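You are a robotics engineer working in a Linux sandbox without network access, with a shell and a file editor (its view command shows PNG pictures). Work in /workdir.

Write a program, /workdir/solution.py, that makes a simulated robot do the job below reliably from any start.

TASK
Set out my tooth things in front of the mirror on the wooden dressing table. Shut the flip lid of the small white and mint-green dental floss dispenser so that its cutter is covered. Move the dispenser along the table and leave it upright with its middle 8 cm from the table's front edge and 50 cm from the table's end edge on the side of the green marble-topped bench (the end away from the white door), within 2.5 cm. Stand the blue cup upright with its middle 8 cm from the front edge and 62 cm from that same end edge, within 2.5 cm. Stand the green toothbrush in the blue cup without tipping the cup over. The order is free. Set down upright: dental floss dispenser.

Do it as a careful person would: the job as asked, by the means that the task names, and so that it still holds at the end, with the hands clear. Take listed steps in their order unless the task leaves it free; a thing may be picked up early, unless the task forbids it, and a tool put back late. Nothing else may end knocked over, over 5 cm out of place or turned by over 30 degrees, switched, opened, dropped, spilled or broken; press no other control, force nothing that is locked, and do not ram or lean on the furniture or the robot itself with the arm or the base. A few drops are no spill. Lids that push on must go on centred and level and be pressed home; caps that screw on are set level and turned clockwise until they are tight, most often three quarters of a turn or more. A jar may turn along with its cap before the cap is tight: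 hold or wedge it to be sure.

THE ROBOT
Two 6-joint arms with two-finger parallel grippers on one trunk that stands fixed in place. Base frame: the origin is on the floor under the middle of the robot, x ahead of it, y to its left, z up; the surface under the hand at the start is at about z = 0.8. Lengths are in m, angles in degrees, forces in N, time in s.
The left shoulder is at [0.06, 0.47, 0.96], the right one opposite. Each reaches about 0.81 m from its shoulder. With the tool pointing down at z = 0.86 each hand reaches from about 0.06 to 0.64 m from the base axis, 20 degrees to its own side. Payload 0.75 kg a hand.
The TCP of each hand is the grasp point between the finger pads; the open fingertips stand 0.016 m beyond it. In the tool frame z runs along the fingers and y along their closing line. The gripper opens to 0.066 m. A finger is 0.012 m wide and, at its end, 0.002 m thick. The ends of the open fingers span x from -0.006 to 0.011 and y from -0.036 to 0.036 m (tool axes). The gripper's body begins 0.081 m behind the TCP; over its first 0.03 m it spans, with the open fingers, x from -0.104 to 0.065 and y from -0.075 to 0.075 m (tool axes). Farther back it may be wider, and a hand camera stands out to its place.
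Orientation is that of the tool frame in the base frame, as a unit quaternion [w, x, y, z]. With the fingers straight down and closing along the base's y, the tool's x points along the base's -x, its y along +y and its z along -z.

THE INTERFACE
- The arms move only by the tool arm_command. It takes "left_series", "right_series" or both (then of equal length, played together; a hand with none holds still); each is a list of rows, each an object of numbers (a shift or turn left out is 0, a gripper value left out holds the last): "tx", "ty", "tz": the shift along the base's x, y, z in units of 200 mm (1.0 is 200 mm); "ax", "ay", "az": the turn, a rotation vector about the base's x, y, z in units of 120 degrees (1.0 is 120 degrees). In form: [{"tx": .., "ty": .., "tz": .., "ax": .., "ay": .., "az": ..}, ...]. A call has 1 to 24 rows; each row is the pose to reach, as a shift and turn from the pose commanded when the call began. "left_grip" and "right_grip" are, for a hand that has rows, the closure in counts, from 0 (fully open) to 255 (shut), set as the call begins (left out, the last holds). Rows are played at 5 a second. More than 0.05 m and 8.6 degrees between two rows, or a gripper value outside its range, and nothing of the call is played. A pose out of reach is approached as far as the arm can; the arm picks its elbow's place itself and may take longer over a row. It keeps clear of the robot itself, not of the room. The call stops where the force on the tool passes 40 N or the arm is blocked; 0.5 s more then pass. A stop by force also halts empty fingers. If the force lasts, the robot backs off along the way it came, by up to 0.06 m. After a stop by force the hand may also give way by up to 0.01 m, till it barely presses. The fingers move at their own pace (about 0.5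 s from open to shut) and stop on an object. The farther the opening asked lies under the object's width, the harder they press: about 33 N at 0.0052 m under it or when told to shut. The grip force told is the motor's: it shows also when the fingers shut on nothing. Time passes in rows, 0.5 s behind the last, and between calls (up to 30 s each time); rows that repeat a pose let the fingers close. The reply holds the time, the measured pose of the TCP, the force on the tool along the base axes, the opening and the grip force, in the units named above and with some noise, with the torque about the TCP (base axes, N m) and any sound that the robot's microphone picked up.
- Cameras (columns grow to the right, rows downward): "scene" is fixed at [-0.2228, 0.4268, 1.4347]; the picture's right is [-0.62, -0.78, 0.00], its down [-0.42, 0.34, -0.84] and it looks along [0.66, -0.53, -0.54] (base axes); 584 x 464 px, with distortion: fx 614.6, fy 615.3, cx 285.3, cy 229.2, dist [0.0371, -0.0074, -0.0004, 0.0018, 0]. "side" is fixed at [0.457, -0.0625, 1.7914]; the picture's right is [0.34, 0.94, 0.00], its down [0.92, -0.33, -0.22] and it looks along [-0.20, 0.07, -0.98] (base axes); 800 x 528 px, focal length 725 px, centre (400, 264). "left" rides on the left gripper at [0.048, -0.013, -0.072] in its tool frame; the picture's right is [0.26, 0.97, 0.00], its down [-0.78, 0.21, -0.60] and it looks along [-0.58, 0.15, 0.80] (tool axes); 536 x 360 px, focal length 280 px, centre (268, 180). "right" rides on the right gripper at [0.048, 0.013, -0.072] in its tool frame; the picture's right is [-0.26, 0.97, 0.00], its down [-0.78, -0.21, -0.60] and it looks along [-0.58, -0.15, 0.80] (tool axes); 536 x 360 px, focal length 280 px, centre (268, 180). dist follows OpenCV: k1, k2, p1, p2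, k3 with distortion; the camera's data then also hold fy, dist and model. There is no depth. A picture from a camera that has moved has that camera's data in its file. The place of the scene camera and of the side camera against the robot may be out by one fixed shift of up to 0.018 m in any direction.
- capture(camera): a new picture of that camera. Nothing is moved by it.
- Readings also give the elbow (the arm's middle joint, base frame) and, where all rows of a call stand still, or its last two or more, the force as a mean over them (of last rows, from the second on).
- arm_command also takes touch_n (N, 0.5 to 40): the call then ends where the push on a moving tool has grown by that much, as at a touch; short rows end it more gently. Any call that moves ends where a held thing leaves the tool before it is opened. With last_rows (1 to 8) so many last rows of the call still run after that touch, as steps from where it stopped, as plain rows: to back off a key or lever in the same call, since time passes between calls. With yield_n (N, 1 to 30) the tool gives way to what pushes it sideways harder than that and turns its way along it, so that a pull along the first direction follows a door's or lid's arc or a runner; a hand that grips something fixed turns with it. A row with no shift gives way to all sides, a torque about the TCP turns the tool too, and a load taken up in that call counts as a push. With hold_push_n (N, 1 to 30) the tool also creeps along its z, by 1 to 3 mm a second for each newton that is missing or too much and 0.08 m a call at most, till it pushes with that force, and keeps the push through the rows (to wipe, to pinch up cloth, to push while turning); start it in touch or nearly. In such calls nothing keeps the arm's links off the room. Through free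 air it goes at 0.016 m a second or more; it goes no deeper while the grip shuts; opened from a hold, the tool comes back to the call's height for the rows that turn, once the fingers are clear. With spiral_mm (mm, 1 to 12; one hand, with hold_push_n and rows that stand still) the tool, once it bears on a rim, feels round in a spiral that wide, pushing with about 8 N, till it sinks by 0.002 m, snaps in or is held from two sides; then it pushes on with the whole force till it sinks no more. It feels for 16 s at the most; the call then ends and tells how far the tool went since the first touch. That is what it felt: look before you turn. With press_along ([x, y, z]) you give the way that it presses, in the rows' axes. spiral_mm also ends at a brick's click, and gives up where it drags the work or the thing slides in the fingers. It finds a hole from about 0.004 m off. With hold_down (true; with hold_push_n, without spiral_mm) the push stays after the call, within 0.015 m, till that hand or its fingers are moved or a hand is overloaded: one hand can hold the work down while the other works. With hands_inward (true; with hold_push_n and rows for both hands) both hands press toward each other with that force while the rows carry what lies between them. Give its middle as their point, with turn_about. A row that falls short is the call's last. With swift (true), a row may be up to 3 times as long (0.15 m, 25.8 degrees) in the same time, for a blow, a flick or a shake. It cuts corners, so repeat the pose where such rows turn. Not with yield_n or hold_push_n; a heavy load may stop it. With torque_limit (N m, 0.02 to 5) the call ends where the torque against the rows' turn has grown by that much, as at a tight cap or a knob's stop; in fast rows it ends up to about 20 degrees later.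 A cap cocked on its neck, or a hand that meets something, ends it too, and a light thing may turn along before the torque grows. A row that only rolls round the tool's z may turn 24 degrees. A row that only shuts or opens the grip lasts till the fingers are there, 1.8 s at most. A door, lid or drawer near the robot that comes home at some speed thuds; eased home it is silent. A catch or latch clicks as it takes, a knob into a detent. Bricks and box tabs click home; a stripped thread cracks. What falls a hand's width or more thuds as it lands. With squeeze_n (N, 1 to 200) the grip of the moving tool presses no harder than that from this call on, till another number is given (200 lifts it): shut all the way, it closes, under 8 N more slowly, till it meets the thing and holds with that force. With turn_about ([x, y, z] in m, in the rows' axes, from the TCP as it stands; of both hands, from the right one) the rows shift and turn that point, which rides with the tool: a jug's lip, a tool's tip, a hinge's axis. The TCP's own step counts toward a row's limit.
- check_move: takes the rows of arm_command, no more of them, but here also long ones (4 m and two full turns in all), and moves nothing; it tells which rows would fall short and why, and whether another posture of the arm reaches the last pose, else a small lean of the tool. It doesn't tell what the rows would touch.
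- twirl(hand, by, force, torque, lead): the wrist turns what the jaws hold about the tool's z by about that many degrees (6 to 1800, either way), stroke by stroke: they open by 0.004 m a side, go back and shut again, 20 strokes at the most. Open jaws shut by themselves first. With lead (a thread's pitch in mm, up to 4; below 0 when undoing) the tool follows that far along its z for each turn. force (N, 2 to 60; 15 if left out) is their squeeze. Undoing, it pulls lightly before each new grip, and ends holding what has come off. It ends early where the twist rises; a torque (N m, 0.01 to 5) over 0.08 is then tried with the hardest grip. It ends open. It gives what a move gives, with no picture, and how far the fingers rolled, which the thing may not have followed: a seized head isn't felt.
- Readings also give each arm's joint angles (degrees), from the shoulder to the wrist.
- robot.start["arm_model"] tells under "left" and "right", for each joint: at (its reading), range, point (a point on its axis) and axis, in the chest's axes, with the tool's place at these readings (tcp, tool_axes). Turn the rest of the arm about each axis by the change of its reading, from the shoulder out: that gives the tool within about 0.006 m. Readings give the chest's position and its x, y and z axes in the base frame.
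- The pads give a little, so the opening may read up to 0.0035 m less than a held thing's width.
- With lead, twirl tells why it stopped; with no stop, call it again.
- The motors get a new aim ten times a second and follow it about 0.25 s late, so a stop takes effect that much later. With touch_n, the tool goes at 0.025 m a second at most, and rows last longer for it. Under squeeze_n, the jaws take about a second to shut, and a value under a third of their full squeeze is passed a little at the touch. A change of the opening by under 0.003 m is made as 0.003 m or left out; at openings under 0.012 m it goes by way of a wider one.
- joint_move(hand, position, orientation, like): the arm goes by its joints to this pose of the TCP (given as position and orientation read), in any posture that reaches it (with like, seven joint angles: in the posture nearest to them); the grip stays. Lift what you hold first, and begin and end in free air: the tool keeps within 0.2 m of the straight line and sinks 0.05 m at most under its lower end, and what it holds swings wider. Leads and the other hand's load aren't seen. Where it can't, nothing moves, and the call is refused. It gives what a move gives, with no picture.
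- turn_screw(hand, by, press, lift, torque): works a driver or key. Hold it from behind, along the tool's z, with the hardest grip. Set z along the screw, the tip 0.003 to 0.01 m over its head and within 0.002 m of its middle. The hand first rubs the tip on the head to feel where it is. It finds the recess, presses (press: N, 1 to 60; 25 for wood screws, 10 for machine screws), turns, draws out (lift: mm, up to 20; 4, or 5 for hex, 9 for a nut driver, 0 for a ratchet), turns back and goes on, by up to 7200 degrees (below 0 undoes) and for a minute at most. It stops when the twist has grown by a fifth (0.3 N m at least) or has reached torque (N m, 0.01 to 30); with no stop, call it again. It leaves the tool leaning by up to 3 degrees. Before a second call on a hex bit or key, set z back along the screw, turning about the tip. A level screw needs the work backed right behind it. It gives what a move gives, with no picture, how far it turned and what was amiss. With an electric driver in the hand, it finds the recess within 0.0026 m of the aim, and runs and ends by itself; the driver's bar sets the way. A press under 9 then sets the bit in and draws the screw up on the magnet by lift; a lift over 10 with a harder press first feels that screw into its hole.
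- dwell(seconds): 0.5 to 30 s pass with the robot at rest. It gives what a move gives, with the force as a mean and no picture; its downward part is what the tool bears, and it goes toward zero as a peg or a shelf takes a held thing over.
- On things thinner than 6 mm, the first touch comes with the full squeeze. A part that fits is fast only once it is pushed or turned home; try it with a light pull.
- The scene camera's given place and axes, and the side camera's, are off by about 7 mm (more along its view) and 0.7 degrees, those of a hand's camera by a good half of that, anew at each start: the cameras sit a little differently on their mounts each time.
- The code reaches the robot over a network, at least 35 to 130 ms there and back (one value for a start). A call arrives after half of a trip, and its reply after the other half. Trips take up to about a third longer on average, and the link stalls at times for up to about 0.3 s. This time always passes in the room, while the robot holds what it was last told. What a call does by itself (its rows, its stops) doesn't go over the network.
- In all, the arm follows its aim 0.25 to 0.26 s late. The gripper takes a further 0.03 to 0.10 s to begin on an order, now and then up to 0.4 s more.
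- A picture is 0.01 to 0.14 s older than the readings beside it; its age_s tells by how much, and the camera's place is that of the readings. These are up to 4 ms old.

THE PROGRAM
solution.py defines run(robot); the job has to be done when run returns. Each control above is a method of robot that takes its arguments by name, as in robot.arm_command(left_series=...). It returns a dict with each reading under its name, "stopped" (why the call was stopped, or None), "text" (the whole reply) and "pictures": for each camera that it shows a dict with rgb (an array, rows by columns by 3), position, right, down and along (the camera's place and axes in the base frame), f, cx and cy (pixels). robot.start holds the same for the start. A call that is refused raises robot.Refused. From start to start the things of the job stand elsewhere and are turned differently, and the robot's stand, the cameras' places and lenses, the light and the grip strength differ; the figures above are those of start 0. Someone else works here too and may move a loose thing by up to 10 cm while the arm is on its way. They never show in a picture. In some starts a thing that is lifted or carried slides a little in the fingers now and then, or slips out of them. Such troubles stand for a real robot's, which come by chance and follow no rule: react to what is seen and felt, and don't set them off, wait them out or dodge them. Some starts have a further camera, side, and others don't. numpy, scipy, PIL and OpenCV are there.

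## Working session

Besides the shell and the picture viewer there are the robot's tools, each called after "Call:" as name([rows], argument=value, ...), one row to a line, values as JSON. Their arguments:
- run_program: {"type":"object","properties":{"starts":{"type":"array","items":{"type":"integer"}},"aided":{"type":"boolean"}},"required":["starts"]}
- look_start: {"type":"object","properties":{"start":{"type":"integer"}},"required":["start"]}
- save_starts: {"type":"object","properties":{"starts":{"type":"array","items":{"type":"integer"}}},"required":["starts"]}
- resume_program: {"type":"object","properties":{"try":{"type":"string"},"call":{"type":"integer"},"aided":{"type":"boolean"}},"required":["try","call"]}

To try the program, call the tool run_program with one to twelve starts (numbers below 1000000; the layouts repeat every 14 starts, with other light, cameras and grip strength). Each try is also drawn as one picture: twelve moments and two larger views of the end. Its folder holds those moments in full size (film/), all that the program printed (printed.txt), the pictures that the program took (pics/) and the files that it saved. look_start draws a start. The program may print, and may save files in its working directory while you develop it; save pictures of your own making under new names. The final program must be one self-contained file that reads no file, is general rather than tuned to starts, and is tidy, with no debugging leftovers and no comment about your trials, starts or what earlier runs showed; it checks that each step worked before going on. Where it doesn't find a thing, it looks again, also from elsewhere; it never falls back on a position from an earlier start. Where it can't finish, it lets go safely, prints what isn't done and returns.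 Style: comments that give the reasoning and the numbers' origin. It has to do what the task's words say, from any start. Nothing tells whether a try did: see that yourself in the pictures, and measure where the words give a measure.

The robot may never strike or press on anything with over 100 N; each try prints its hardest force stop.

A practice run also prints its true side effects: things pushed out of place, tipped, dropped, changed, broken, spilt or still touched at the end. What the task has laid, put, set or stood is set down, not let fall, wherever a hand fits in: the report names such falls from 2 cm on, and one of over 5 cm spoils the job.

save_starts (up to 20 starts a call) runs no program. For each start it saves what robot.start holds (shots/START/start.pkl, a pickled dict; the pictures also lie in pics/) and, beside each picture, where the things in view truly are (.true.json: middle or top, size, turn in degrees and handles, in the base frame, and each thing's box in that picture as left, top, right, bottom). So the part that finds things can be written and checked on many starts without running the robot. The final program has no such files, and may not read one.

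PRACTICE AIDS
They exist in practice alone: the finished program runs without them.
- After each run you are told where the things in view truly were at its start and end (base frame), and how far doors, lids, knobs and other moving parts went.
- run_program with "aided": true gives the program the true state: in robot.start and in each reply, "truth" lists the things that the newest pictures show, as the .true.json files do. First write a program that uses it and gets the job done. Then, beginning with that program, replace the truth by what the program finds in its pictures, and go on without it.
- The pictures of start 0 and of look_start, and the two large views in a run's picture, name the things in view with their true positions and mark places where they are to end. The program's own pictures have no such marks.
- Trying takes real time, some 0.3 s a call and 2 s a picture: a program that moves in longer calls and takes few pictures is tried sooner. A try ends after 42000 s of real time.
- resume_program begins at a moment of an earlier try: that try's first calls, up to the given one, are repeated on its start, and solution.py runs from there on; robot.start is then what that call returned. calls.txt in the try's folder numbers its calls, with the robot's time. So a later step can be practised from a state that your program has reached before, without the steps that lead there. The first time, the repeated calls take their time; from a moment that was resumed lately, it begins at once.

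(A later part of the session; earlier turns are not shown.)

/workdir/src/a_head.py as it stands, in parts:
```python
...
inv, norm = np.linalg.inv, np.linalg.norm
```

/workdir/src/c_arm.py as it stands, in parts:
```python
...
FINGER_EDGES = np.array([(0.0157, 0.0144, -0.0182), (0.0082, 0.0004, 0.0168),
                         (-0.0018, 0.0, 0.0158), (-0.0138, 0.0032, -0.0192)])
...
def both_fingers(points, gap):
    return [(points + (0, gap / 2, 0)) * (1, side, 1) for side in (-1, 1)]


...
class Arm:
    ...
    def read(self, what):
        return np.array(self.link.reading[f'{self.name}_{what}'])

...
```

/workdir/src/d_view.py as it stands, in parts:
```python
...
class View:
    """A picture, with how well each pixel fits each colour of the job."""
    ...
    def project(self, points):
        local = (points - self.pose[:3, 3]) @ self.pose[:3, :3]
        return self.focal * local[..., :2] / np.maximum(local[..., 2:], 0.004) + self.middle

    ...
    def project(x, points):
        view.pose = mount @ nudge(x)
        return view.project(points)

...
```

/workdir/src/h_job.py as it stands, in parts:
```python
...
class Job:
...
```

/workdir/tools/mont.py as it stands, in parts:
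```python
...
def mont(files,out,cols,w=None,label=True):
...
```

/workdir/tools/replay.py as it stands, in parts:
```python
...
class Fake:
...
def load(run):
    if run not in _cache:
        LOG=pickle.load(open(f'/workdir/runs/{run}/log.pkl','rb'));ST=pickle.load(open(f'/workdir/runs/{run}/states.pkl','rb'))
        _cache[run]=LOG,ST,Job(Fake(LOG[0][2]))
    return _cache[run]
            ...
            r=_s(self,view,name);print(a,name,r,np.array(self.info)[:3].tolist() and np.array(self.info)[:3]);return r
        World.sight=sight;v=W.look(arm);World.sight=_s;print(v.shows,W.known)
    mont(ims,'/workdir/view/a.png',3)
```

```bash
cd /workdir; python3 tools/replay.py 020_start89 315 326 337 | grep -v array | cut -c1-200; grep -e '^\[31[0-9]\]' -e '^\[32[0-9]\]' -e '^\[33[0-9]\]' runs/020_start89/dev.txt | cut -c1-260
```

```text
315 dispenser True [[ 0.77  0.   -0.27  0.35  0.09 -2.88 -0.19  0.  ]
 [ 1.    0.69  0.87  0.35  0.11  0.24 -0.14 -0.  ]
 [ 1.    0.87  0.92  0.35  0.11  3.37 -0.35  0.  ]]
315 cup False []
315 brush True [[0.59 0.94 0.48 0.44 0.14 4.78 0.06 0.  ]]
       [0.37, 0.12, 0.8 ],
       [0.37, 0.12, 0.8 ],
       [0.37, 0.12, 0.81],
       [0.37, 0.12, 0.8 ],
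       [0.37, 0.12, 0.8 ],
       [0.37, 0.12, 0.8 ],
       [0.37, 0.11, 0.8 ],
       [0.37, 0.12, 0.81],
       [0.37, 0.12, 0.8 ],
       [0.37, 0.11, 0.8 ],
       [0.37, 0.12, 0.81],
       [0.37, 0.12, 0.81],
       [0.37, 0.11, 0.84],
       [0.37, 0.12, 0.84],
       [0.37, 0.12, 0.83],
       [0.37, 0.12, 0.83],
       [0.37, 0.12, 0.84],
       [0.37, 0.12, 0.84],
       [0.37, 0.12, 0.83],
       [0.37, 0.11, 0.84],
       [0.37, 0.12, 0.83],
       [0.37, 0.12, 0.83],
       [0.37, 0.11, 0.83],
       [0.37, 0.12, 0.83],
       [0.37, 0.12, 0.83],
       [0.37, 0.11, 0.8 ],
       [0.37, 0.11, 0.8 ],
       [0.37, 0.1 , 0.8 ],
       [0.37, 0.1 , 0.81],
       [0.37, 0.11, 0.8 ],
       [0.37, 0.11, 0.8 ],
       [0.37, 0.11, 0.8 ],
       [0.37, 0.11, 0.8 ],
       [0.37, 0.11, 0.81],
       [0.37, 0.11, 0.8 ],
       [0.37, 0.11, 0.8 ],
       [0.37, 0.11, 0.81],
       [0.37, 0.11, 0.81],
       [0.37, 0.11, 0.84],
       [0.37, 0.11, 0.84],
       [0.37, 0.1 , 0.83],
       [0.37, 0.1 , 0.83],
       [0.37, 0.11, 0.84],
       [0.37, 0.11, 0.84],
       [0.37, 0.11, 0.83],
       [0.37, 0.11, 0.84],
       [0.37, 0.11, 0.83],
       [0.37, 0.11, 0.83],
       [0.37, 0.11, 0.83],
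       [0.37, 0.11, 0.83],
       [0.37, 0.11, 0.83],
       [0.34, 0.11, 0.8 ],
       [0.34, 0.11, 0.8 ],
       [0.34, 0.11, 0.8 ],
       [0.34, 0.11, 0.81],
       [0.34, 0.11, 0.8 ],
       [0.34, 0.11, 0.8 ],
       [0.34, 0.11, 0.8 ],
       [0.34, 0.11, 0.8 ],
       [0.34, 0.11, 0.81],
       [0.34, 0.11, 0.8 ],
       [0.34, 0.11, 0.8 ],
       [0.33, 0.11, 0.81],
       [0.33, 0.11, 0.81],
       [0.34, 0.11, 0.84],
       [0.34, 0.11, 0.84],
       [0.34, 0.11, 0.83],
       [0.34, 0.11, 0.83],
       [0.34, 0.11, 0.84],
       [0.34, 0.11, 0.84],
       [0.34, 0.11, 0.83],
       [0.34, 0.11, 0.84],
       [0.34, 0.11, 0.83],
       [0.34, 0.11, 0.83],
       [0.34, 0.11, 0.83],
       [0.33, 0.11, 0.83],
       [0.33, 0.11, 0.83],
       [0.34, 0.1 , 0.8 ],
       [0.34, 0.1 , 0.8 ],
       [0.34, 0.1 , 0.8 ],
       [0.34, 0.1 , 0.81],
       [0.34, 0.1 , 0.8 ],
       [0.34, 0.1 , 0.8 ],
       [0.34, 0.1 , 0.8 ],
       [0.34, 0.1 , 0.8 ],
       [0.34, 0.1 , 0.81],
       [0.34, 0.1 , 0.8 ],
       [0.34, 0.1 , 0.8 ],
       [0.34, 0.1 , 0.81],
       [0.34, 0.1 , 0.81],
       [0.34, 0.1 , 0.84],
       [0.34, 0.1 , 0.84],
       [0.34, 0.1 , 0.83],
       [0.34, 0.1 , 0.83],
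       [0.34, 0.1 , 0.84],
       [0.34, 0.1 , 0.84],
       [0.34, 0.1 , 0.83],
       [0.34, 0.1 , 0.84],
       [0.34, 0.1 , 0.83],
       [0.34, 0.1 , 0.83],
       [0.34, 0.1 , 0.83],
       [0.34, 0.1 , 0.83],
       [0.37, 0.12, 0.83],
       [0.37, 0.12, 0.83],
       [0.37, 0.12, 0.83],
       [0.37, 0.12, 0.83],
       [0.37, 0.12, 0.83],
       [0.37, 0.12, 0.83],
       [0.37, 0.12, 0.83],
       [0.37, 0.12, 0.84],
       [0.37, 0.12, 0.83],
       [0.37, 0.12, 0.83],
       [0.37, 0.12, 0.84],
       [0.37, 0.12, 0.84],
       [0.37, 0.12, 0.84],
       [0.37, 0.12, 0.84],
       [0.37, 0.12, 0.84],
       [0.37, 0.12, 0.84],
       [0.37, 0.12, 0.84],
       [0.37, 0.12, 0.84],
       [0.37, 0.12, 0.84],
       [0.37, 0.12, 0.84],
       [0.37, 0.12, 0.84],
       [0.37, 0.12, 0.84],
       [0.37, 0.12, 0.84],
       [0.37, 0.12, 0.84],
       [0.37, 0.12, 0.84],
       [0.37, 0.11, 0.83],
       [0.37, 0.11, 0.84],
       [0.37, 0.11, 0.84],
       [0.37, 0.11, 0.84],
       [0.37, 0.11, 0.84],
       [0.37, 0.11, 0.84],
       [0.37, 0.11, 0.84],
       [0.37, 0.11, 0.84],
       [0.37, 0.11, 0.84],
       [0.37, 0.11, 0.84],
       [0.37, 0.11, 0.84],
       [0.37, 0.11, 0.84],
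       [0.37, 0.11, 0.84],
       [0.37, 0.11, 0.85],
       [0.37, 0.11, 0.85],
       [0.37, 0.11, 0.84],
       [0.37, 0.11, 0.84],
       [0.37, 0.11, 0.85],
       [0.37, 0.11, 0.85],
       [0.37, 0.11, 0.84],
       [0.37, 0.11, 0.85],
       [0.37, 0.11, 0.84],
       [0.37, 0.11, 0.84],
       [0.37, 0.11, 0.84],
       [0.37, 0.11, 0.84],
       [0.37, 0.11, 0.84],
       [0.34, 0.11, 0.83],
       [0.34, 0.11, 0.83],
       [0.34, 0.11, 0.83],
       [0.34, 0.11, 0.83],
       [0.34, 0.11, 0.83],
       [0.34, 0.11, 0.83],
       [0.34, 0.11, 0.83],
       [0.34, 0.11, 0.83],
       [0.34, 0.11, 0.84],
       [0.34, 0.11, 0.83],
       [0.33, 0.11, 0.83],
       [0.33, 0.11, 0.84],
       [0.33, 0.11, 0.84],
       [0.34, 0.11, 0.84],
       [0.34, 0.11, 0.84],
       [0.34, 0.12, 0.84],
       [0.34, 0.11, 0.84],
       [0.34, 0.11, 0.84],
       [0.34, 0.11, 0.84],
       [0.34, 0.11, 0.84],
       [0.34, 0.11, 0.84],
       [0.34, 0.11, 0.84],
       [0.33, 0.11, 0.84],
       [0.33, 0.11, 0.84],
       [0.33, 0.11, 0.84],
       [0.33, 0.11, 0.84],
       [0.34, 0.1 , 0.83],
       [0.34, 0.1 , 0.84],
       [0.34, 0.1 , 0.84],
       [0.34, 0.1 , 0.84],
       [0.34, 0.1 , 0.84],
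       [0.34, 0.1 , 0.84],
       [0.34, 0.1 , 0.84],
       [0.34, 0.1 , 0.84],
       [0.34, 0.1 , 0.84],
       [0.34, 0.1 , 0.84],
       [0.34, 0.1 , 0.84],
       [0.34, 0.1 , 0.84],
       [0.34, 0.1 , 0.84],
       [0.34, 0.11, 0.85],
       [0.34, 0.1 , 0.85],
       [0.34, 0.1 , 0.84],
       [0.34, 0.1 , 0.84],
       [0.34, 0.1 , 0.85],
       [0.34, 0.1 , 0.85],
       [0.34, 0.1 , 0.84],
       [0.34, 0.1 , 0.85],
       [0.34, 0.1 , 0.84],
       [0.34, 0.1 , 0.84],
       [0.34, 0.1 , 0.84],
       [0.34, 0.1 , 0.84],
       [0.43, 0.23, 0.8 ],
       [0.43, 0.23, 0.8 ],
       [0.43, 0.23, 0.81],
       [0.43, 0.23, 0.81],
       [0.43, 0.23, 0.81],
       [0.43, 0.23, 0.81],
       [0.43, 0.23, 0.81],
       [0.43, 0.23, 0.81],
       [0.43, 0.23, 0.81],
       [0.43, 0.23, 0.8 ],
       [0.43, 0.23, 0.8 ],
       [0.43, 0.18, 0.8 ],
       [0.44, 0.18, 0.8 ],
       [0.44, 0.18, 0.8 ],
       [0.44, 0.18, 0.81],
       [0.44, 0.18, 0.81],
       [0.44, 0.18, 0.81],
       [0.43, 0.18, 0.81],
       [0.43, 0.18, 0.81],
       [0.43, 0.18, 0.81],
       [0.43, 0.18, 0.81],
       [0.43, 0.18, 0.8 ],
       [0.43, 0.18, 0.8 ],
       [0.44, 0.13, 0.8 ],
       [0.44, 0.13, 0.8 ],
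       [0.44, 0.13, 0.8 ],
       [0.44, 0.13, 0.81],
       [0.44, 0.13, 0.81],
       [0.44, 0.13, 0.81],
       [0.44, 0.13, 0.81],
       [0.43, 0.13, 0.81],
       [0.43, 0.13, 0.81],
       [0.43, 0.13, 0.81],
       [0.43, 0.13, 0.8 ],
       [0.43, 0.13, 0.8 ],
       [0.44, 0.1 , 0.8 ],
       [0.44, 0.1 , 0.8 ],
       [0.44, 0.1 , 0.8 ],
       [0.44, 0.1 , 0.81],
       [0.44, 0.1 , 0.81],
       [0.44, 0.1 , 0.81],
       [0.44, 0.1 , 0.81],
       [0.44, 0.1 , 0.81],
       [0.44, 0.1 , 0.81],
       [0.44, 0.1 , 0.81],
       [0.44, 0.1 , 0.8 ],
       [0.44, 0.1 , 0.8 ],
       [0.44, 0.1 , 0.8 ],
       [0.44, 0.1 , 0.81],
       [0.44, 0.1 , 0.81],
       [0.44, 0.1 , 0.81],
       [0.44, 0.1 , 0.81],
       [0.44, 0.1 , 0.81],
       [0.44, 0.1 , 0.81],
       [0.44, 0.1 , 0.81],
       [0.44, 0.1 , 0.8 ],
       [0.44, 0.1 , 0.8 ],
       [0.44, 0.07, 0.8 ],
       [0.44, 0.07, 0.8 ],
       [0.44, 0.07, 0.8 ],
       [0.44, 0.07, 0.81],
       [0.44, 0.07, 0.81],
       [0.44, 0.07, 0.81],
       [0.44, 0.07, 0.81],
       [0.44, 0.07, 0.81],
       [0.44, 0.07, 0.81],
       [0.44, 0.07, 0.81],
       [0.44, 0.07, 0.8 ],
       [0.44, 0.07, 0.8 ],
       [0.44, 0.07, 0.8 ],
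       [0.44, 0.07, 0.8 ],
       [0.44, 0.07, 0.8 ],
       [0.44, 0.07, 0.8 ],
       [0.44, 0.07, 0.8 ],
       [0.44, 0.07, 0.8 ],
       [0.44, 0.07, 0.8 ],
       [0.44, 0.07, 0.8 ],
       [0.44, 0.07, 0.8 ],
       [0.44, 0.07, 0.8 ],
       [0.44, 0.07, 0.8 ],
       [0.44, 0.07, 0.82],
       [0.44, 0.07, 0.82],
       [0.44, 0.07, 0.81],
       [0.44, 0.07, 0.81],
       [0.44, 0.07, 0.82],
       [0.44, 0.07, 0.82],
       [0.44, 0.07, 0.81],
       [0.44, 0.07, 0.82],
       [0.44, 0.07, 0.81],
       [0.44, 0.07, 0.81],
       [0.44, 0.07, 0.81],
       [0.44, 0.07, 0.81],
       [0.44, 0.07, 0.81],
       [0.45, 0.07, 0.8 ],
       [0.45, 0.07, 0.8 ],
       [0.45, 0.07, 0.8 ],
       [0.45, 0.07, 0.8 ],
       [0.45, 0.07, 0.8 ],
       [0.45, 0.07, 0.8 ],
       [0.45, 0.07, 0.8 ],
       [0.45, 0.07, 0.8 ],
       [0.45, 0.07, 0.8 ],
       [0.45, 0.07, 0.8 ],
       [0.45, 0.07, 0.8 ],
       [0.45, 0.07, 0.8 ],
       [0.45, 0.07, 0.8 ],
       [0.44, 0.07, 0.82],
       [0.45, 0.07, 0.82],
       [0.45, 0.07, 0.82],
       [0.45, 0.07, 0.81],
       [0.45, 0.07, 0.82],
       [0.45, 0.07, 0.82],
       [0.45, 0.07, 0.82],
       [0.44, 0.07, 0.82],
       [0.45, 0.07, 0.81],
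       [0.45, 0.07, 0.82],
       [0.44, 0.07, 0.82],
       [0.45, 0.07, 0.81],
       [0.44, 0.07, 0.81],
       [0.44, 0.04, 0.8 ],
       [0.44, 0.04, 0.8 ],
       [0.44, 0.04, 0.8 ],
       [0.44, 0.04, 0.8 ],
       [0.44, 0.04, 0.8 ],
       [0.44, 0.04, 0.8 ],
       [0.44, 0.04, 0.8 ],
       [0.44, 0.04, 0.8 ],
       [0.44, 0.04, 0.8 ],
       [0.44, 0.04, 0.8 ],
       [0.44, 0.04, 0.8 ],
       [0.44, 0.04, 0.8 ],
       [0.44, 0.04, 0.8 ],
       [0.44, 0.04, 0.82],
       [0.44, 0.04, 0.82],
       [0.44, 0.04, 0.81],
       [0.44, 0.04, 0.81],
       [0.44, 0.04, 0.82],
       [0.44, 0.04, 0.82],
       [0.44, 0.04, 0.81],
       [0.44, 0.04, 0.82],
       [0.44, 0.04, 0.81],
       [0.44, 0.04, 0.81],
       [0.44, 0.04, 0.81],
       [0.44, 0.04, 0.81],
       [0.44, 0.04, 0.81],
       [0.45, 0.04, 0.8 ],
       [0.45, 0.04, 0.8 ],
       [0.45, 0.04, 0.8 ],
       [0.45, 0.04, 0.8 ],
       [0.45, 0.04, 0.8 ],
       [0.45, 0.04, 0.8 ],
       [0.45, 0.04, 0.8 ],
       [0.45, 0.04, 0.8 ],
       [0.45, 0.04, 0.8 ],
       [0.45, 0.04, 0.8 ],
       [0.45, 0.04, 0.8 ],
       [0.45, 0.04, 0.8 ],
       [0.45, 0.04, 0.8 ],
       [0.45, 0.04, 0.82],
       [0.45, 0.04, 0.82],
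       [0.45, 0.04, 0.82],
       [0.45, 0.04, 0.81],
       [0.45, 0.04, 0.82],
       [0.45, 0.04, 0.82],
       [0.45, 0.04, 0.82],
       [0.45, 0.04, 0.82],
       [0.45, 0.04, 0.81],
       [0.45, 0.04, 0.82],
       [0.45, 0.04, 0.82],
       [0.45, 0.04, 0.81],
       [0.45, 0.04, 0.81]])]} {'brush', 'dispenser', 'cup'}
326 dispenser True [[ 1.    0.08 -0.05  0.35  0.11  3.38 -0.31  0.  ]
 [ 1.    0.97  0.87  0.35  0.1   0.26 -0.67 -0.  ]
 [ 1.    0.8   0.88  0.35  0.1   3.41 -0.33 -0.  ]]
326 cup True [[ 0.56  0.95  0.65  0.35 -0.02  0.    0.   -0.  ]]
326 brush True [[ 0.5   0.72  0.35  0.43  0.14  4.79  0.06  0.  ]
 [ 0.44  0.81  0.33  0.43  0.15  4.8   0.    0.  ]
 [ 0.47  0.77  0.35  0.43  0.14  4.8  -0.03 -0.  ]]
       [0.33, 0.09, 0.8 ],
       [0.34, 0.09, 0.8 ],
       [0.34, 0.09, 0.81],
       [0.33, 0.09, 0.8 ],
       [0.33, 0.09, 0.8 ],
       [0.33, 0.09, 0.8 ],
       [0.33, 0.09, 0.8 ],
       [0.33, 0.09, 0.81],
       [0.33, 0.09, 0.8 ],
       [0.33, 0.09, 0.8 ],
       [0.33, 0.09, 0.81],
       [0.33, 0.09, 0.81],
       [0.33, 0.09, 0.84],
       [0.33, 0.09, 0.84],
       [0.34, 0.09, 0.83],
       [0.34, 0.09, 0.83],
       [0.33, 0.09, 0.84],
       [0.33, 0.09, 0.84],
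       [0.33, 0.09, 0.83],
       [0.33, 0.09, 0.84],
       [0.33, 0.09, 0.83],
       [0.33, 0.09, 0.83],
       [0.33, 0.09, 0.83],
       [0.33, 0.09, 0.83],
       [0.33, 0.09, 0.83],
       [0.33, 0.1 , 0.8 ],
       [0.33, 0.1 , 0.8 ],
       [0.33, 0.1 , 0.8 ],
       [0.33, 0.1 , 0.81],
       [0.33, 0.1 , 0.8 ],
       [0.33, 0.1 , 0.8 ],
       [0.33, 0.1 , 0.8 ],
       [0.33, 0.09, 0.8 ],
       [0.33, 0.1 , 0.81],
       [0.33, 0.1 , 0.8 ],
       [0.33, 0.09, 0.8 ],
       [0.33, 0.1 , 0.81],
       [0.33, 0.09, 0.81],
       [0.33, 0.1 , 0.84],
       [0.33, 0.1 , 0.84],
       [0.33, 0.1 , 0.83],
       [0.33, 0.1 , 0.83],
       [0.33, 0.1 , 0.84],
       [0.33, 0.1 , 0.84],
       [0.33, 0.1 , 0.83],
       [0.33, 0.09, 0.84],
       [0.33, 0.1 , 0.83],
       [0.33, 0.1 , 0.83],
       [0.33, 0.09, 0.83],
       [0.33, 0.1 , 0.83],
       [0.33, 0.09, 0.83],
       [0.36, 0.1 , 0.8 ],
       [0.36, 0.1 , 0.8 ],
       [0.36, 0.09, 0.8 ],
       [0.36, 0.09, 0.81],
       [0.36, 0.1 , 0.8 ],
       [0.36, 0.1 , 0.8 ],
       [0.36, 0.1 , 0.8 ],
       [0.36, 0.1 , 0.8 ],
       [0.37, 0.09, 0.81],
       [0.37, 0.1 , 0.8 ],
       [0.37, 0.1 , 0.8 ],
       [0.37, 0.1 , 0.81],
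       [0.37, 0.1 , 0.81],
       [0.36, 0.1 , 0.84],
       [0.36, 0.1 , 0.84],
       [0.36, 0.09, 0.83],
       [0.36, 0.09, 0.83],
       [0.36, 0.1 , 0.84],
       [0.36, 0.1 , 0.84],
       [0.36, 0.1 , 0.83],
       [0.36, 0.1 , 0.84],
       [0.37, 0.09, 0.83],
       [0.37, 0.1 , 0.83],
       [0.37, 0.1 , 0.83],
       [0.37, 0.1 , 0.83],
       [0.37, 0.1 , 0.83],
       [0.36, 0.1 , 0.8 ],
       [0.36, 0.11, 0.8 ],
       [0.36, 0.11, 0.8 ],
       [0.36, 0.11, 0.81],
       [0.36, 0.11, 0.8 ],
       [0.36, 0.11, 0.8 ],
       [0.36, 0.11, 0.8 ],
       [0.36, 0.1 , 0.8 ],
       [0.36, 0.11, 0.81],
       [0.36, 0.11, 0.8 ],
       [0.37, 0.1 , 0.8 ],
       [0.36, 0.11, 0.81],
       [0.37, 0.1 , 0.81],
       [0.36, 0.1 , 0.84],
       [0.36, 0.11, 0.84],
       [0.36, 0.11, 0.83],
       [0.36, 0.11, 0.83],
       [0.36, 0.11, 0.84],
       [0.36, 0.11, 0.84],
       [0.36, 0.11, 0.83],
       [0.36, 0.1 , 0.84],
       [0.36, 0.11, 0.83],
       [0.36, 0.11, 0.83],
       [0.37, 0.1 , 0.83],
       [0.36, 0.11, 0.83],
       [0.33, 0.09, 0.83],
       [0.33, 0.09, 0.83],
       [0.33, 0.09, 0.83],
       [0.33, 0.09, 0.83],
       [0.33, 0.09, 0.83],
       [0.33, 0.09, 0.83],
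       [0.33, 0.09, 0.83],
       [0.33, 0.09, 0.83],
       [0.33, 0.09, 0.83],
       [0.33, 0.09, 0.83],
       [0.33, 0.09, 0.83],
       [0.33, 0.09, 0.83],
       [0.33, 0.09, 0.84],
       [0.34, 0.08, 0.84],
       [0.34, 0.08, 0.83],
       [0.33, 0.08, 0.83],
       [0.33, 0.08, 0.84],
       [0.33, 0.08, 0.84],
       [0.33, 0.08, 0.83],
       [0.33, 0.08, 0.84],
       [0.33, 0.08, 0.83],
       [0.33, 0.08, 0.83],
       [0.33, 0.09, 0.84],
       [0.33, 0.09, 0.83],
       [0.33, 0.09, 0.83],
       [0.33, 0.1 , 0.83],
       [0.33, 0.1 , 0.84],
       [0.33, 0.1 , 0.84],
       [0.33, 0.1 , 0.84],
       [0.33, 0.1 , 0.84],
       [0.33, 0.1 , 0.83],
       [0.33, 0.1 , 0.84],
       [0.33, 0.1 , 0.83],
       [0.33, 0.1 , 0.84],
       [0.33, 0.1 , 0.84],
       [0.33, 0.1 , 0.84],
       [0.33, 0.1 , 0.84],
       [0.33, 0.09, 0.84],
       [0.33, 0.09, 0.84],
       [0.33, 0.09, 0.84],
       [0.33, 0.1 , 0.84],
       [0.33, 0.1 , 0.84],
       [0.33, 0.09, 0.84],
       [0.33, 0.09, 0.84],
       [0.33, 0.09, 0.84],
       [0.33, 0.09, 0.84],
       [0.33, 0.1 , 0.84],
       [0.33, 0.09, 0.84],
       [0.33, 0.09, 0.84],
       [0.33, 0.09, 0.84],
       [0.33, 0.09, 0.84],
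       [0.36, 0.1 , 0.83],
       [0.36, 0.1 , 0.83],
       [0.36, 0.1 , 0.83],
< truncated lines 544-695 >
...1 , 0.81],
       [0.44, 0.1 , 0.81],
       [0.44, 0.1 , 0.81],
       [0.44, 0.1 , 0.81],
       [0.44, 0.1 , 0.8 ],
       [0.44, 0.1 , 0.8 ],
       [0.44, 0.1 , 0.8 ],
       [0.44, 0.1 , 0.81],
       [0.44, 0.1 , 0.81],
       [0.44, 0.1 , 0.81],
       [0.44, 0.1 , 0.81],
       [0.44, 0.1 , 0.81],
       [0.44, 0.1 , 0.81],
       [0.44, 0.1 , 0.81],
       [0.44, 0.1 , 0.8 ],
       [0.44, 0.1 , 0.8 ],
       [0.44, 0.07, 0.8 ],
       [0.44, 0.07, 0.8 ],
       [0.44, 0.07, 0.8 ],
       [0.44, 0.07, 0.81],
       [0.44, 0.07, 0.81],
       [0.44, 0.07, 0.81],
       [0.44, 0.07, 0.81],
       [0.44, 0.07, 0.81],
       [0.44, 0.07, 0.81],
       [0.44, 0.07, 0.81],
       [0.44, 0.07, 0.8 ],
       [0.44, 0.07, 0.8 ],
       [0.44, 0.07, 0.8 ],
       [0.44, 0.07, 0.8 ],
       [0.44, 0.07, 0.8 ],
       [0.44, 0.07, 0.8 ],
       [0.44, 0.07, 0.8 ],
       [0.44, 0.07, 0.8 ],
       [0.44, 0.07, 0.8 ],
       [0.44, 0.07, 0.8 ],
       [0.44, 0.07, 0.8 ],
       [0.44, 0.07, 0.8 ],
       [0.44, 0.07, 0.8 ],
       [0.44, 0.07, 0.82],
       [0.44, 0.07, 0.82],
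       [0.43, 0.07, 0.81],
       [0.43, 0.07, 0.81],
       [0.44, 0.07, 0.82],
       [0.44, 0.07, 0.82],
       [0.44, 0.07, 0.81],
       [0.44, 0.07, 0.82],
       [0.43, 0.07, 0.81],
       [0.44, 0.07, 0.81],
       [0.44, 0.07, 0.81],
       [0.44, 0.07, 0.81],
       [0.44, 0.07, 0.81],
       [0.44, 0.07, 0.8 ],
       [0.45, 0.07, 0.8 ],
       [0.45, 0.07, 0.8 ],
       [0.45, 0.07, 0.8 ],
       [0.45, 0.07, 0.8 ],
       [0.44, 0.07, 0.8 ],
       [0.45, 0.07, 0.8 ],
       [0.44, 0.07, 0.8 ],
       [0.45, 0.07, 0.8 ],
       [0.45, 0.07, 0.8 ],
       [0.44, 0.07, 0.8 ],
       [0.45, 0.07, 0.8 ],
       [0.44, 0.07, 0.8 ],
       [0.44, 0.07, 0.82],
       [0.44, 0.07, 0.82],
       [0.45, 0.07, 0.82],
       [0.45, 0.07, 0.81],
       [0.44, 0.07, 0.82],
       [0.44, 0.07, 0.82],
       [0.45, 0.07, 0.82],
       [0.44, 0.07, 0.82],
       [0.45, 0.07, 0.81],
       [0.44, 0.07, 0.82],
       [0.44, 0.07, 0.82],
       [0.44, 0.07, 0.81],
       [0.44, 0.07, 0.81],
       [0.44, 0.04, 0.8 ],
       [0.44, 0.04, 0.8 ],
       [0.44, 0.04, 0.8 ],
       [0.44, 0.04, 0.8 ],
       [0.44, 0.04, 0.8 ],
       [0.44, 0.04, 0.8 ],
       [0.44, 0.04, 0.8 ],
       [0.44, 0.04, 0.8 ],
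       [0.44, 0.04, 0.8 ],
       [0.44, 0.04, 0.8 ],
       [0.44, 0.04, 0.8 ],
       [0.44, 0.04, 0.8 ],
       [0.44, 0.04, 0.8 ],
       [0.44, 0.04, 0.82],
       [0.44, 0.04, 0.82],
       [0.44, 0.04, 0.81],
       [0.44, 0.04, 0.81],
       [0.44, 0.04, 0.82],
       [0.44, 0.04, 0.82],
       [0.44, 0.04, 0.81],
       [0.44, 0.04, 0.82],
       [0.44, 0.04, 0.81],
       [0.44, 0.04, 0.81],
       [0.44, 0.04, 0.81],
       [0.44, 0.04, 0.81],
       [0.44, 0.04, 0.81],
       [0.45, 0.04, 0.8 ],
       [0.45, 0.04, 0.8 ],
       [0.45, 0.04, 0.8 ],
       [0.45, 0.04, 0.8 ],
       [0.45, 0.04, 0.8 ],
       [0.45, 0.04, 0.8 ],
       [0.45, 0.04, 0.8 ],
       [0.45, 0.04, 0.8 ],
       [0.45, 0.04, 0.8 ],
       [0.45, 0.04, 0.8 ],
       [0.45, 0.04, 0.8 ],
       [0.45, 0.04, 0.8 ],
       [0.45, 0.04, 0.8 ],
       [0.45, 0.04, 0.82],
       [0.45, 0.04, 0.82],
       [0.45, 0.04, 0.82],
       [0.45, 0.04, 0.81],
       [0.45, 0.04, 0.82],
       [0.45, 0.04, 0.82],
       [0.45, 0.04, 0.82],
       [0.45, 0.04, 0.82],
       [0.45, 0.04, 0.81],
       [0.45, 0.04, 0.82],
       [0.45, 0.04, 0.82],
       [0.45, 0.04, 0.81],
       [0.45, 0.04, 0.81]])]} {'brush', 'dispenser', 'cup'}
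337 dispenser True [[ 1.    0.   -0.16  0.35  0.1   0.26 -0.61 -0.  ]
 [ 0.89  0.9   0.8   0.35  0.11  0.23 -0.09 -0.  ]
 [ 0.89  0.93  0.82  0.35  0.11  3.37 -0.14  0.  ]]
337 cup False []
337 brush True [[0.54 0.93 0.42 0.44 0.14 4.78 0.06 0.  ]]
       [0.37, 0.12, 0.8 ],
       [0.36, 0.12, 0.8 ],
       [0.36, 0.12, 0.81],
       [0.37, 0.12, 0.8 ],
       [0.37, 0.12, 0.8 ],
       [0.37, 0.12, 0.8 ],
       [0.37, 0.12, 0.8 ],
       [0.37, 0.12, 0.81],
       [0.37, 0.12, 0.8 ],
       [0.37, 0.12, 0.8 ],
       [0.37, 0.12, 0.81],
       [0.37, 0.12, 0.81],
       [0.37, 0.12, 0.84],
       [0.37, 0.12, 0.84],
       [0.36, 0.12, 0.83],
       [0.36, 0.12, 0.83],
       [0.37, 0.12, 0.84],
       [0.37, 0.12, 0.84],
       [0.37, 0.12, 0.83],
       [0.37, 0.12, 0.84],
       [0.37, 0.12, 0.83],
       [0.37, 0.12, 0.83],
       [0.37, 0.12, 0.83],
       [0.37, 0.12, 0.83],
       [0.37, 0.12, 0.83],
       [0.37, 0.11, 0.8 ],
       [0.37, 0.11, 0.8 ],
       [0.37, 0.11, 0.8 ],
       [0.37, 0.11, 0.81],
       [0.37, 0.11, 0.8 ],
       [0.37, 0.11, 0.8 ],
       [0.37, 0.11, 0.8 ],
       [0.37, 0.11, 0.8 ],
       [0.37, 0.11, 0.81],
       [0.37, 0.11, 0.8 ],
       [0.37, 0.11, 0.8 ],
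       [0.37, 0.11, 0.81],
       [0.37, 0.11, 0.81],
       [0.37, 0.11, 0.84],
       [0.37, 0.11, 0.84],
       [0.37, 0.11, 0.83],
       [0.37, 0.11, 0.83],
       [0.37, 0.11, 0.84],
       [0.37, 0.11, 0.84],
       [0.37, 0.11, 0.83],
       [0.37, 0.11, 0.84],
       [0.37, 0.11, 0.83],
       [0.37, 0.11, 0.83],
       [0.37, 0.11, 0.83],
       [0.37, 0.11, 0.83],
       [0.37, 0.11, 0.83],
       [0.34, 0.11, 0.8 ],
       [0.34, 0.11, 0.8 ],
       [0.34, 0.12, 0.8 ],
       [0.34, 0.12, 0.81],
       [0.34, 0.11, 0.8 ],
       [0.34, 0.11, 0.8 ],
       [0.34, 0.11, 0.8 ],
       [0.34, 0.11, 0.8 ],
       [0.33, 0.11, 0.81],
       [0.33, 0.11, 0.8 ],
       [0.33, 0.11, 0.8 ],
       [0.33, 0.11, 0.81],
       [0.33, 0.11, 0.81],
       [0.34, 0.11, 0.84],
       [0.34, 0.11, 0.84],
       [0.34, 0.12, 0.83],
       [0.34, 0.12, 0.83],
       [0.34, 0.11, 0.84],
       [0.34, 0.11, 0.84],
       [0.34, 0.11, 0.83],
       [0.34, 0.11, 0.84],
       [0.33, 0.11, 0.83],
       [0.33, 0.11, 0.83],
       [0.33, 0.11, 0.83],
       [0.33, 0.11, 0.83],
       [0.33, 0.11, 0.83],
       [0.34, 0.11, 0.8 ],
       [0.34, 0.1 , 0.8 ],
       [0.34, 0.1 , 0.8 ],
       [0.34, 0.1 , 0.81],
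       [0.34, 0.1 , 0.8 ],
       [0.34, 0.1 , 0.8 ],
       [0.34, 0.1 , 0.8 ],
       [0.34, 0.11, 0.8 ],
       [0.34, 0.1 , 0.81],
       [0.34, 0.1 , 0.8 ],
       [0.33, 0.11, 0.8 ],
       [0.34, 0.1 , 0.81],
       [0.33, 0.1 , 0.81],
       [0.34, 0.11, 0.84],
       [0.34, 0.1 , 0.84],
       [0.34, 0.1 , 0.83],
       [0.34, 0.1 , 0.83],
       [0.34, 0.1 , 0.84],
       [0.34, 0.1 , 0.84],
       [0.34, 0.1 , 0.83],
       [0.34, 0.11, 0.84],
       [0.34, 0.1 , 0.83],
       [0.34, 0.1 , 0.83],
       [0.33, 0.11, 0.83],
       [0.34, 0.1 , 0.83],
       [0.37, 0.12, 0.83],
       [0.37, 0.12, 0.84],
       [0.37, 0.12, 0.84],
       [0.37, 0.12, 0.83],
       [0.37, 0.12, 0.83],
       [0.37, 0.12, 0.84],
       [0.37, 0.12, 0.84],
       [0.37, 0.12, 0.84],
       [0.37, 0.12, 0.84],
       [0.37, 0.12, 0.84],
       [0.37, 0.12, 0.84],
       [0.37, 0.12, 0.84],
       [0.37, 0.12, 0.85],
       [0.37, 0.12, 0.85],
       [0.37, 0.12, 0.84],
       [0.37, 0.12, 0.84],
       [0.37, 0.12, 0.85],
       [0.37, 0.12, 0.85],
       [0.37, 0.12, 0.84],
       [0.37, 0.12, 0.85],
       [0.37, 0.12, 0.84],
       [0.37, 0.12, 0.84],
       [0.37, 0.12, 0.84],
       [0.37, 0.12, 0.84],
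       [0.37, 0.12, 0.84],
       [0.37, 0.11, 0.84],
       [0.37, 0.11, 0.84],
       [0.37, 0.11, 0.84],
       [0.37, 0.11, 0.84],
       [0.37, 0.11, 0.84],
       [0.37, 0.11, 0.84],
       [0.37, 0.11, 0.84],
       [0.37, 0.11, 0.84],
       [0.37, 0.11, 0.84],
       [0.37, 0.11, 0.84],
       [0.37, 0.11, 0.84],
       [0.37, 0.11, 0.84],
       [0.37, 0.11, 0.84],
       [0.37, 0.11, 0.85],
       [0.37, 0.11, 0.85],
       [0.37, 0.11, 0.85],
       [0.37, 0.11, 0.84],
       [0.37, 0.11, 0.85],
       [0.37, 0.11, 0.85],
       [0.37, 0.11, 0.85],
       [0.37, 0.11, 0.85],
       [0.37, 0.11, 0.84],
       [0.37, 0.11, 0.85],
       [0.37, 0.11, 0.84],
       [0.37, 0.11, 0.84],
       [0.37, 0.11, 0.84],
       [0.34, 0.11, 0.83],
       [0.34, 0.11, 0.83],
       [0.34, 0.12, 0.84],
       [0.34, 0.12, 0.84],
       [0.34, 0.11, 0.83],
       [0.33, 0.11, 0.83],
       [0.33, 0.11, 0.84],
       [0.33, 0.11, 0.84],
       [0.33, 0.12, 0.84],
       [0.33, 0.11, 0.84],
       [0.33, 0.11, 0.84],
       [0.33, 0.11, 0.84],
       [0.33, 0.11, 0.84],
       [0.34, 0.11, 0.85],
       [0.34, 0.12, 0.85],
       [0.34, 0.12, 0.84],
       [0.34, 0.12, 0.84],
       [0.34, 0.11, 0.85],
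       [0.33, 0.11, 0.85],
       [0.33, 0.12, 0.84],
       [0.33, 0.11, 0.85],
       [0.33, 0.12, 0.84],
       [0.33, 0.11, 0.84],
       [0.33, 0.11, 0.84],
       [0.33, 0.11, 0.84],
       [0.33, 0.11, 0.84],
       [0.34, 0.1 , 0.84],
       [0.34, 0.1 , 0.84],
       [0.34, 0.1 , 0.84],
       [0.34, 0.1 , 0.84],
       [0.34, 0.1 , 0.84],
       [0.34, 0.1 , 0.84],
       [0.34, 0.1 , 0.84],
       [0.34, 0.1 , 0.84],
       [0.34, 0.1 , 0.84],
       [0.34, 0.1 , 0.84],
       [0.33, 0.1 , 0.84],
       [0.34, 0.1 , 0.84],
       [0.33, 0.1 , 0.84],
       [0.34, 0.11, 0.85],
       [0.34, 0.1 , 0.85],
       [0.34, 0.1 , 0.85],
       [0.34, 0.1 , 0.84],
       [0.34, 0.1 , 0.85],
       [0.34, 0.1 , 0.85],
       [0.34, 0.1 , 0.85],
       [0.34, 0.11, 0.85],
       [0.34, 0.1 , 0.84],
       [0.34, 0.1 , 0.85],
       [0.33, 0.1 , 0.84],
       [0.34, 0.1 , 0.84],
       [0.43, 0.23, 0.8 ],
       [0.43, 0.23, 0.8 ],
       [0.43, 0.23, 0.81],
       [0.43, 0.23, 0.81],
       [0.43, 0.23, 0.81],
       [0.43, 0.23, 0.81],
       [0.43, 0.23, 0.81],
       [0.43, 0.23, 0.81],
       [0.43, 0.23, 0.81],
       [0.43, 0.23, 0.8 ],
       [0.43, 0.23, 0.8 ],
       [0.43, 0.18, 0.8 ],
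       [0.44, 0.18, 0.8 ],
       [0.44, 0.18, 0.8 ],
       [0.44, 0.18, 0.81],
       [0.44, 0.18, 0.81],
       [0.44, 0.18, 0.81],
       [0.43, 0.18, 0.81],
       [0.43, 0.18, 0.81],
       [0.43, 0.18, 0.81],
       [0.43, 0.18, 0.81],
       [0.43, 0.18, 0.8 ],
       [0.43, 0.18, 0.8 ],
       [0.44, 0.13, 0.8 ],
       [0.44, 0.14, 0.8 ],
       [0.44, 0.14, 0.8 ],
       [0.44, 0.14, 0.81],
       [0.44, 0.14, 0.81],
       [0.44, 0.14, 0.81],
       [0.44, 0.13, 0.81],
       [0.43, 0.13, 0.81],
       [0.43, 0.13, 0.81],
       [0.43, 0.13, 0.81],
       [0.43, 0.13, 0.8 ],
       [0.43, 0.13, 0.8 ],
       [0.44, 0.1 , 0.8 ],
       [0.44, 0.1 , 0.8 ],
       [0.44, 0.1 , 0.8 ],
       [0.44, 0.1 , 0.81],
       [0.44, 0.1 , 0.81],
       [0.44, 0.1 , 0.81],
       [0.44, 0.1 , 0.81],
       [0.44, 0.1 , 0.81],
       [0.44, 0.1 , 0.81],
       [0.44, 0.1 , 0.81],
       [0.44, 0.1 , 0.8 ],
       [0.44, 0.1 , 0.8 ],
       [0.44, 0.1 , 0.8 ],
       [0.44, 0.1 , 0.81],
       [0.44, 0.1 , 0.81],
       [0.44, 0.1 , 0.81],
       [0.44, 0.1 , 0.81],
       [0.44, 0.1 , 0.81],
       [0.44, 0.1 , 0.81],
       [0.44, 0.1 , 0.81],
       [0.44, 0.1 , 0.8 ],
       [0.44, 0.1 , 0.8 ],
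       [0.44, 0.07, 0.8 ],
       [0.44, 0.07, 0.8 ],
       [0.44, 0.07, 0.8 ],
       [0.44, 0.07, 0.81],
       [0.44, 0.07, 0.81],
       [0.44, 0.07, 0.81],
       [0.44, 0.07, 0.81],
       [0.44, 0.07, 0.81],
       [0.44, 0.07, 0.81],
       [0.44, 0.07, 0.81],
       [0.44, 0.07, 0.8 ],
       [0.44, 0.07, 0.8 ],
       [0.44, 0.07, 0.8 ],
       [0.44, 0.07, 0.8 ],
       [0.44, 0.07, 0.8 ],
       [0.44, 0.07, 0.8 ],
       [0.44, 0.07, 0.8 ],
       [0.44, 0.07, 0.8 ],
       [0.44, 0.07, 0.8 ],
       [0.44, 0.07, 0.8 ],
       [0.44, 0.07, 0.8 ],
       [0.44, 0.07, 0.8 ],
       [0.44, 0.07, 0.8 ],
       [0.44, 0.07, 0.82],
       [0.44, 0.07, 0.82],
       [0.44, 0.07, 0.81],
       [0.44, 0.07, 0.81],
       [0.44, 0.07, 0.82],
       [0.44, 0.07, 0.82],
       [0.44, 0.07, 0.81],
       [0.44, 0.07, 0.82],
       [0.44, 0.07, 0.81],
       [0.44, 0.07, 0.81],
       [0.44, 0.07, 0.81],
       [0.44, 0.07, 0.81],
       [0.44, 0.07, 0.81],
       [0.45, 0.07, 0.8 ],
       [0.45, 0.07, 0.8 ],
       [0.45, 0.07, 0.8 ],
       [0.45, 0.07, 0.8 ],
       [0.45, 0.07, 0.8 ],
       [0.45, 0.07, 0.8 ],
       [0.45, 0.07, 0.8 ],
       [0.45, 0.07, 0.8 ],
       [0.45, 0.07, 0.8 ],
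       [0.45, 0.07, 0.8 ],
       [0.45, 0.07, 0.8 ],
       [0.45, 0.07, 0.8 ],
       [0.44, 0.07, 0.8 ],
       [0.44, 0.07, 0.82],
       [0.45, 0.07, 0.82],
       [0.45, 0.07, 0.82],
       [0.45, 0.07, 0.81],
       [0.45, 0.07, 0.82],
       [0.44, 0.07, 0.82],
       [0.45, 0.07, 0.82],
       [0.44, 0.07, 0.82],
       [0.45, 0.07, 0.81],
       [0.45, 0.07, 0.82],
       [0.44, 0.07, 0.82],
       [0.45, 0.07, 0.81],
       [0.44, 0.07, 0.81],
       [0.44, 0.04, 0.8 ],
       [0.44, 0.04, 0.8 ],
       [0.44, 0.04, 0.8 ],
       [0.44, 0.04, 0.8 ],
       [0.44, 0.04, 0.8 ],
       [0.44, 0.04, 0.8 ],
       [0.44, 0.04, 0.8 ],
       [0.44, 0.04, 0.8 ],
       [0.44, 0.04, 0.8 ],
       [0.44, 0.04, 0.8 ],
       [0.44, 0.04, 0.8 ],
       [0.44, 0.04, 0.8 ],
       [0.44, 0.04, 0.8 ],
       [0.44, 0.04, 0.82],
       [0.44, 0.04, 0.82],
       [0.44, 0.04, 0.81],
       [0.44, 0.04, 0.81],
       [0.44, 0.04, 0.82],
       [0.44, 0.04, 0.82],
       [0.44, 0.04, 0.81],
       [0.44, 0.04, 0.82],
       [0.44, 0.04, 0.81],
       [0.44, 0.04, 0.81],
       [0.44, 0.04, 0.81],
       [0.44, 0.04, 0.81],
       [0.44, 0.04, 0.81],
       [0.45, 0.04, 0.8 ],
       [0.45, 0.04, 0.8 ],
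       [0.45, 0.04, 0.8 ],
       [0.45, 0.04, 0.8 ],
       [0.45, 0.04, 0.8 ],
       [0.45, 0.04, 0.8 ],
       [0.45, 0.04, 0.8 ],
       [0.45, 0.04, 0.8 ],
       [0.45, 0.04, 0.8 ],
       [0.45, 0.04, 0.8 ],
       [0.45, 0.04, 0.8 ],
       [0.45, 0.04, 0.8 ],
       [0.45, 0.04, 0.8 ],
       [0.45, 0.04, 0.82],
       [0.45, 0.04, 0.82],
       [0.45, 0.04, 0.82],
       [0.45, 0.04, 0.81],
       [0.45, 0.04, 0.82],
       [0.45, 0.04, 0.82],
       [0.45, 0.04, 0.82],
       [0.45, 0.04, 0.82],
       [0.45, 0.04, 0.81],
       [0.45, 0.04, 0.82],
       [0.45, 0.04, 0.82],
       [0.45, 0.04, 0.81],
       [0.45, 0.04, 0.81]])]} {'brush', 'dispenser', 'cup'}
[315]  look left 1s  dispenser [352.1 107.7 193.2 -18.9   0.0] [0.35, 0.1, 0.818] -164.0 0 | brush [ 437.2  134.2  274.1    3.5    0.0] [0.438, 0.137, 0.808] -85.0 0
[315] TROUBLE the dispenser is not where it was
[317] == set_out dispenser
[317] plan dispenser 1s left head -77 tilt 0 to [ 352.0   96.0  818.0 -165.0] lift 14
[326]  look left 3s  dispenser [350.4  98.8  14.9 -35.1  -0.0] [0.35, 0.1, 0.818] -164.0 0 | cup [350.9 -23.7   0.2   0.0  -0.0] [0.352, -0.024, 0.843] -112.0 0 | brush [ 435.8  135.1  274.2    3.4    0.0] [0.438, 0.137, 0.808] -85.0 0
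[326] TROUBLE the dispenser is not where it was
[328] == stand_brush
[328] plan brush 2s left head 94 tilt 15 to [350.9 -46.0 895.4 -90.0] lift None
[337]  look left 1s  dispenser [350.3 109.8 192.9  -8.7   0.0] [0.35, 0.1, 0.818] -164.0 0 | brush [ 436.8  134.9  274.1    3.5    0.0] [0.438, 0.137, 0.808] -85.0 0
[337] TROUBLE the dispenser is not where it was
[339] == set_out dispenser
[339] plan dispenser 1s left head -77 tilt 15 to [ 352.0   96.0  818.0 -165.0] lift 14
```

View /workdir/view/a.png

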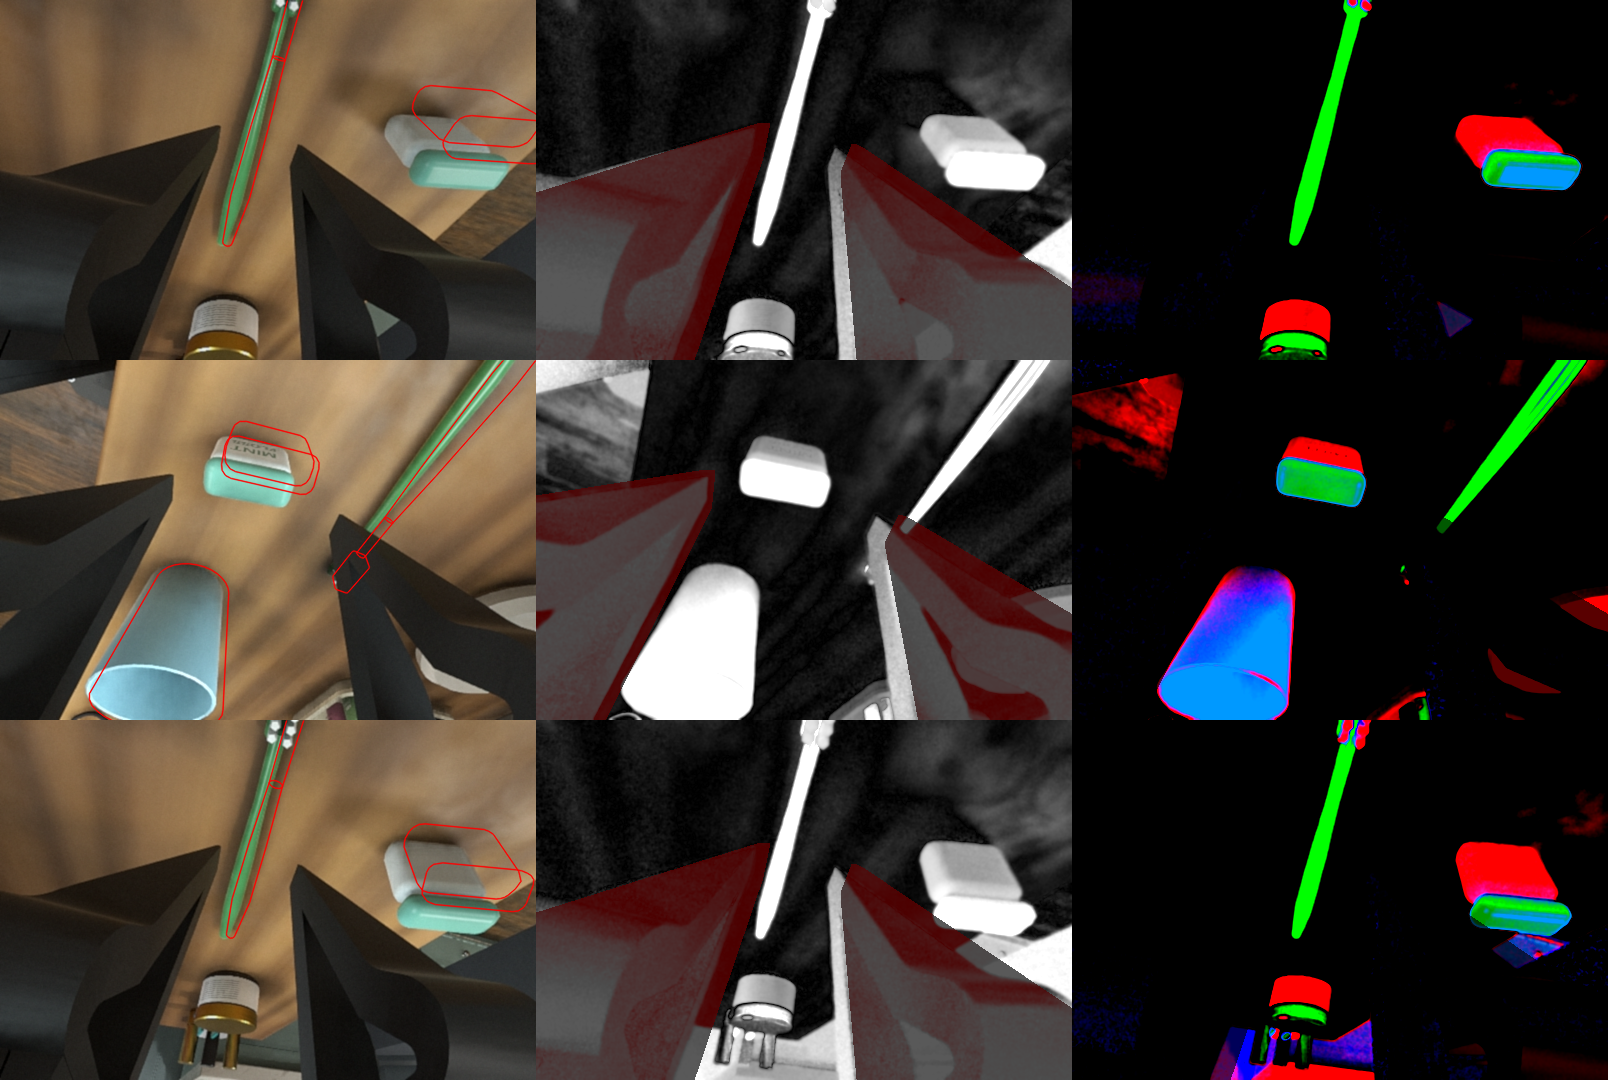

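```bash
cd /workdir; sed -i 's/print(v.shows,W.known)/print(list(v.shows),W.known)/' tools/replay.py
cat > tools/mounts.py <<'E'
# mount fits over start pictures: mounts.py [draw START..]
import sys;sys.argv,args=sys.argv[:1],sys.argv[1:]
exec(open('/workdir/tools/replay.py').read().split("if __name__")[0])
import os
def starts():
    S={}
    for p in glob.glob('/workdir/shots/*/start.pkl'): S[int(p.split('/')[-2])]=p
    return S
def get(a):
    if 'start' in a: return load(a)[0][0][2]
    return pickle.load(open(f'/workdir/shots/{a}/start.pkl','rb'))
ims=[]
for a in args:
    st=get(a);job=Job(Fake(st))
    for arm in job.arms:
        told,m=job.world.mounts[arm];d=inv(told)@m
        print(a,arm.name,d[:3,3]*1000,np.degrees(Rotation.from_matrix(d[:3,:3]).as_rotvec()))
        v=View(st['pictures'][arm.name]);v.pose=m
        im=np.ascontiguousarray(v.rgb[:,:,::-1])
        for c in both_fingers(FINGER_EDGES,arm.gap): cv2.polylines(im,[np.round(v.project(c)*8).astype(np.int32)],False,(0,0,255),1,cv2.LINE_AA,3)
        ims.append(im)
mont(ims[:8],'/workdir/view/a.png',2)
E
python3 tools/mounts.py 020_start89 020_start93; ls shots | tr '\n' ' '
```

```text
020_start89 left [ 0.59 -5.84 10.09] [ 0.14 -0.01 -0.05]
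020_start89 right [-0.51  0.03 -7.55] [ 0.11 -0.14 -0.21]
020_start93 left [0.32 0.3  6.02] [ 0.03  0.07 -0.35]
020_start93 right [ 0.62 -3.72 -5.35] [ 0.13 -0.1   0.11]
0 1 10 11 12 13 14 15 16 17 18 19 2 20 21 22 23 24 25 26 27 28 29 3 30 31 32 33 34 35 36 37 38 39 4 40 41 42 43 44 45 46 47 48 49 5 50 51 52 53 54 55 56 57 58 59 6 7 8 9 
```

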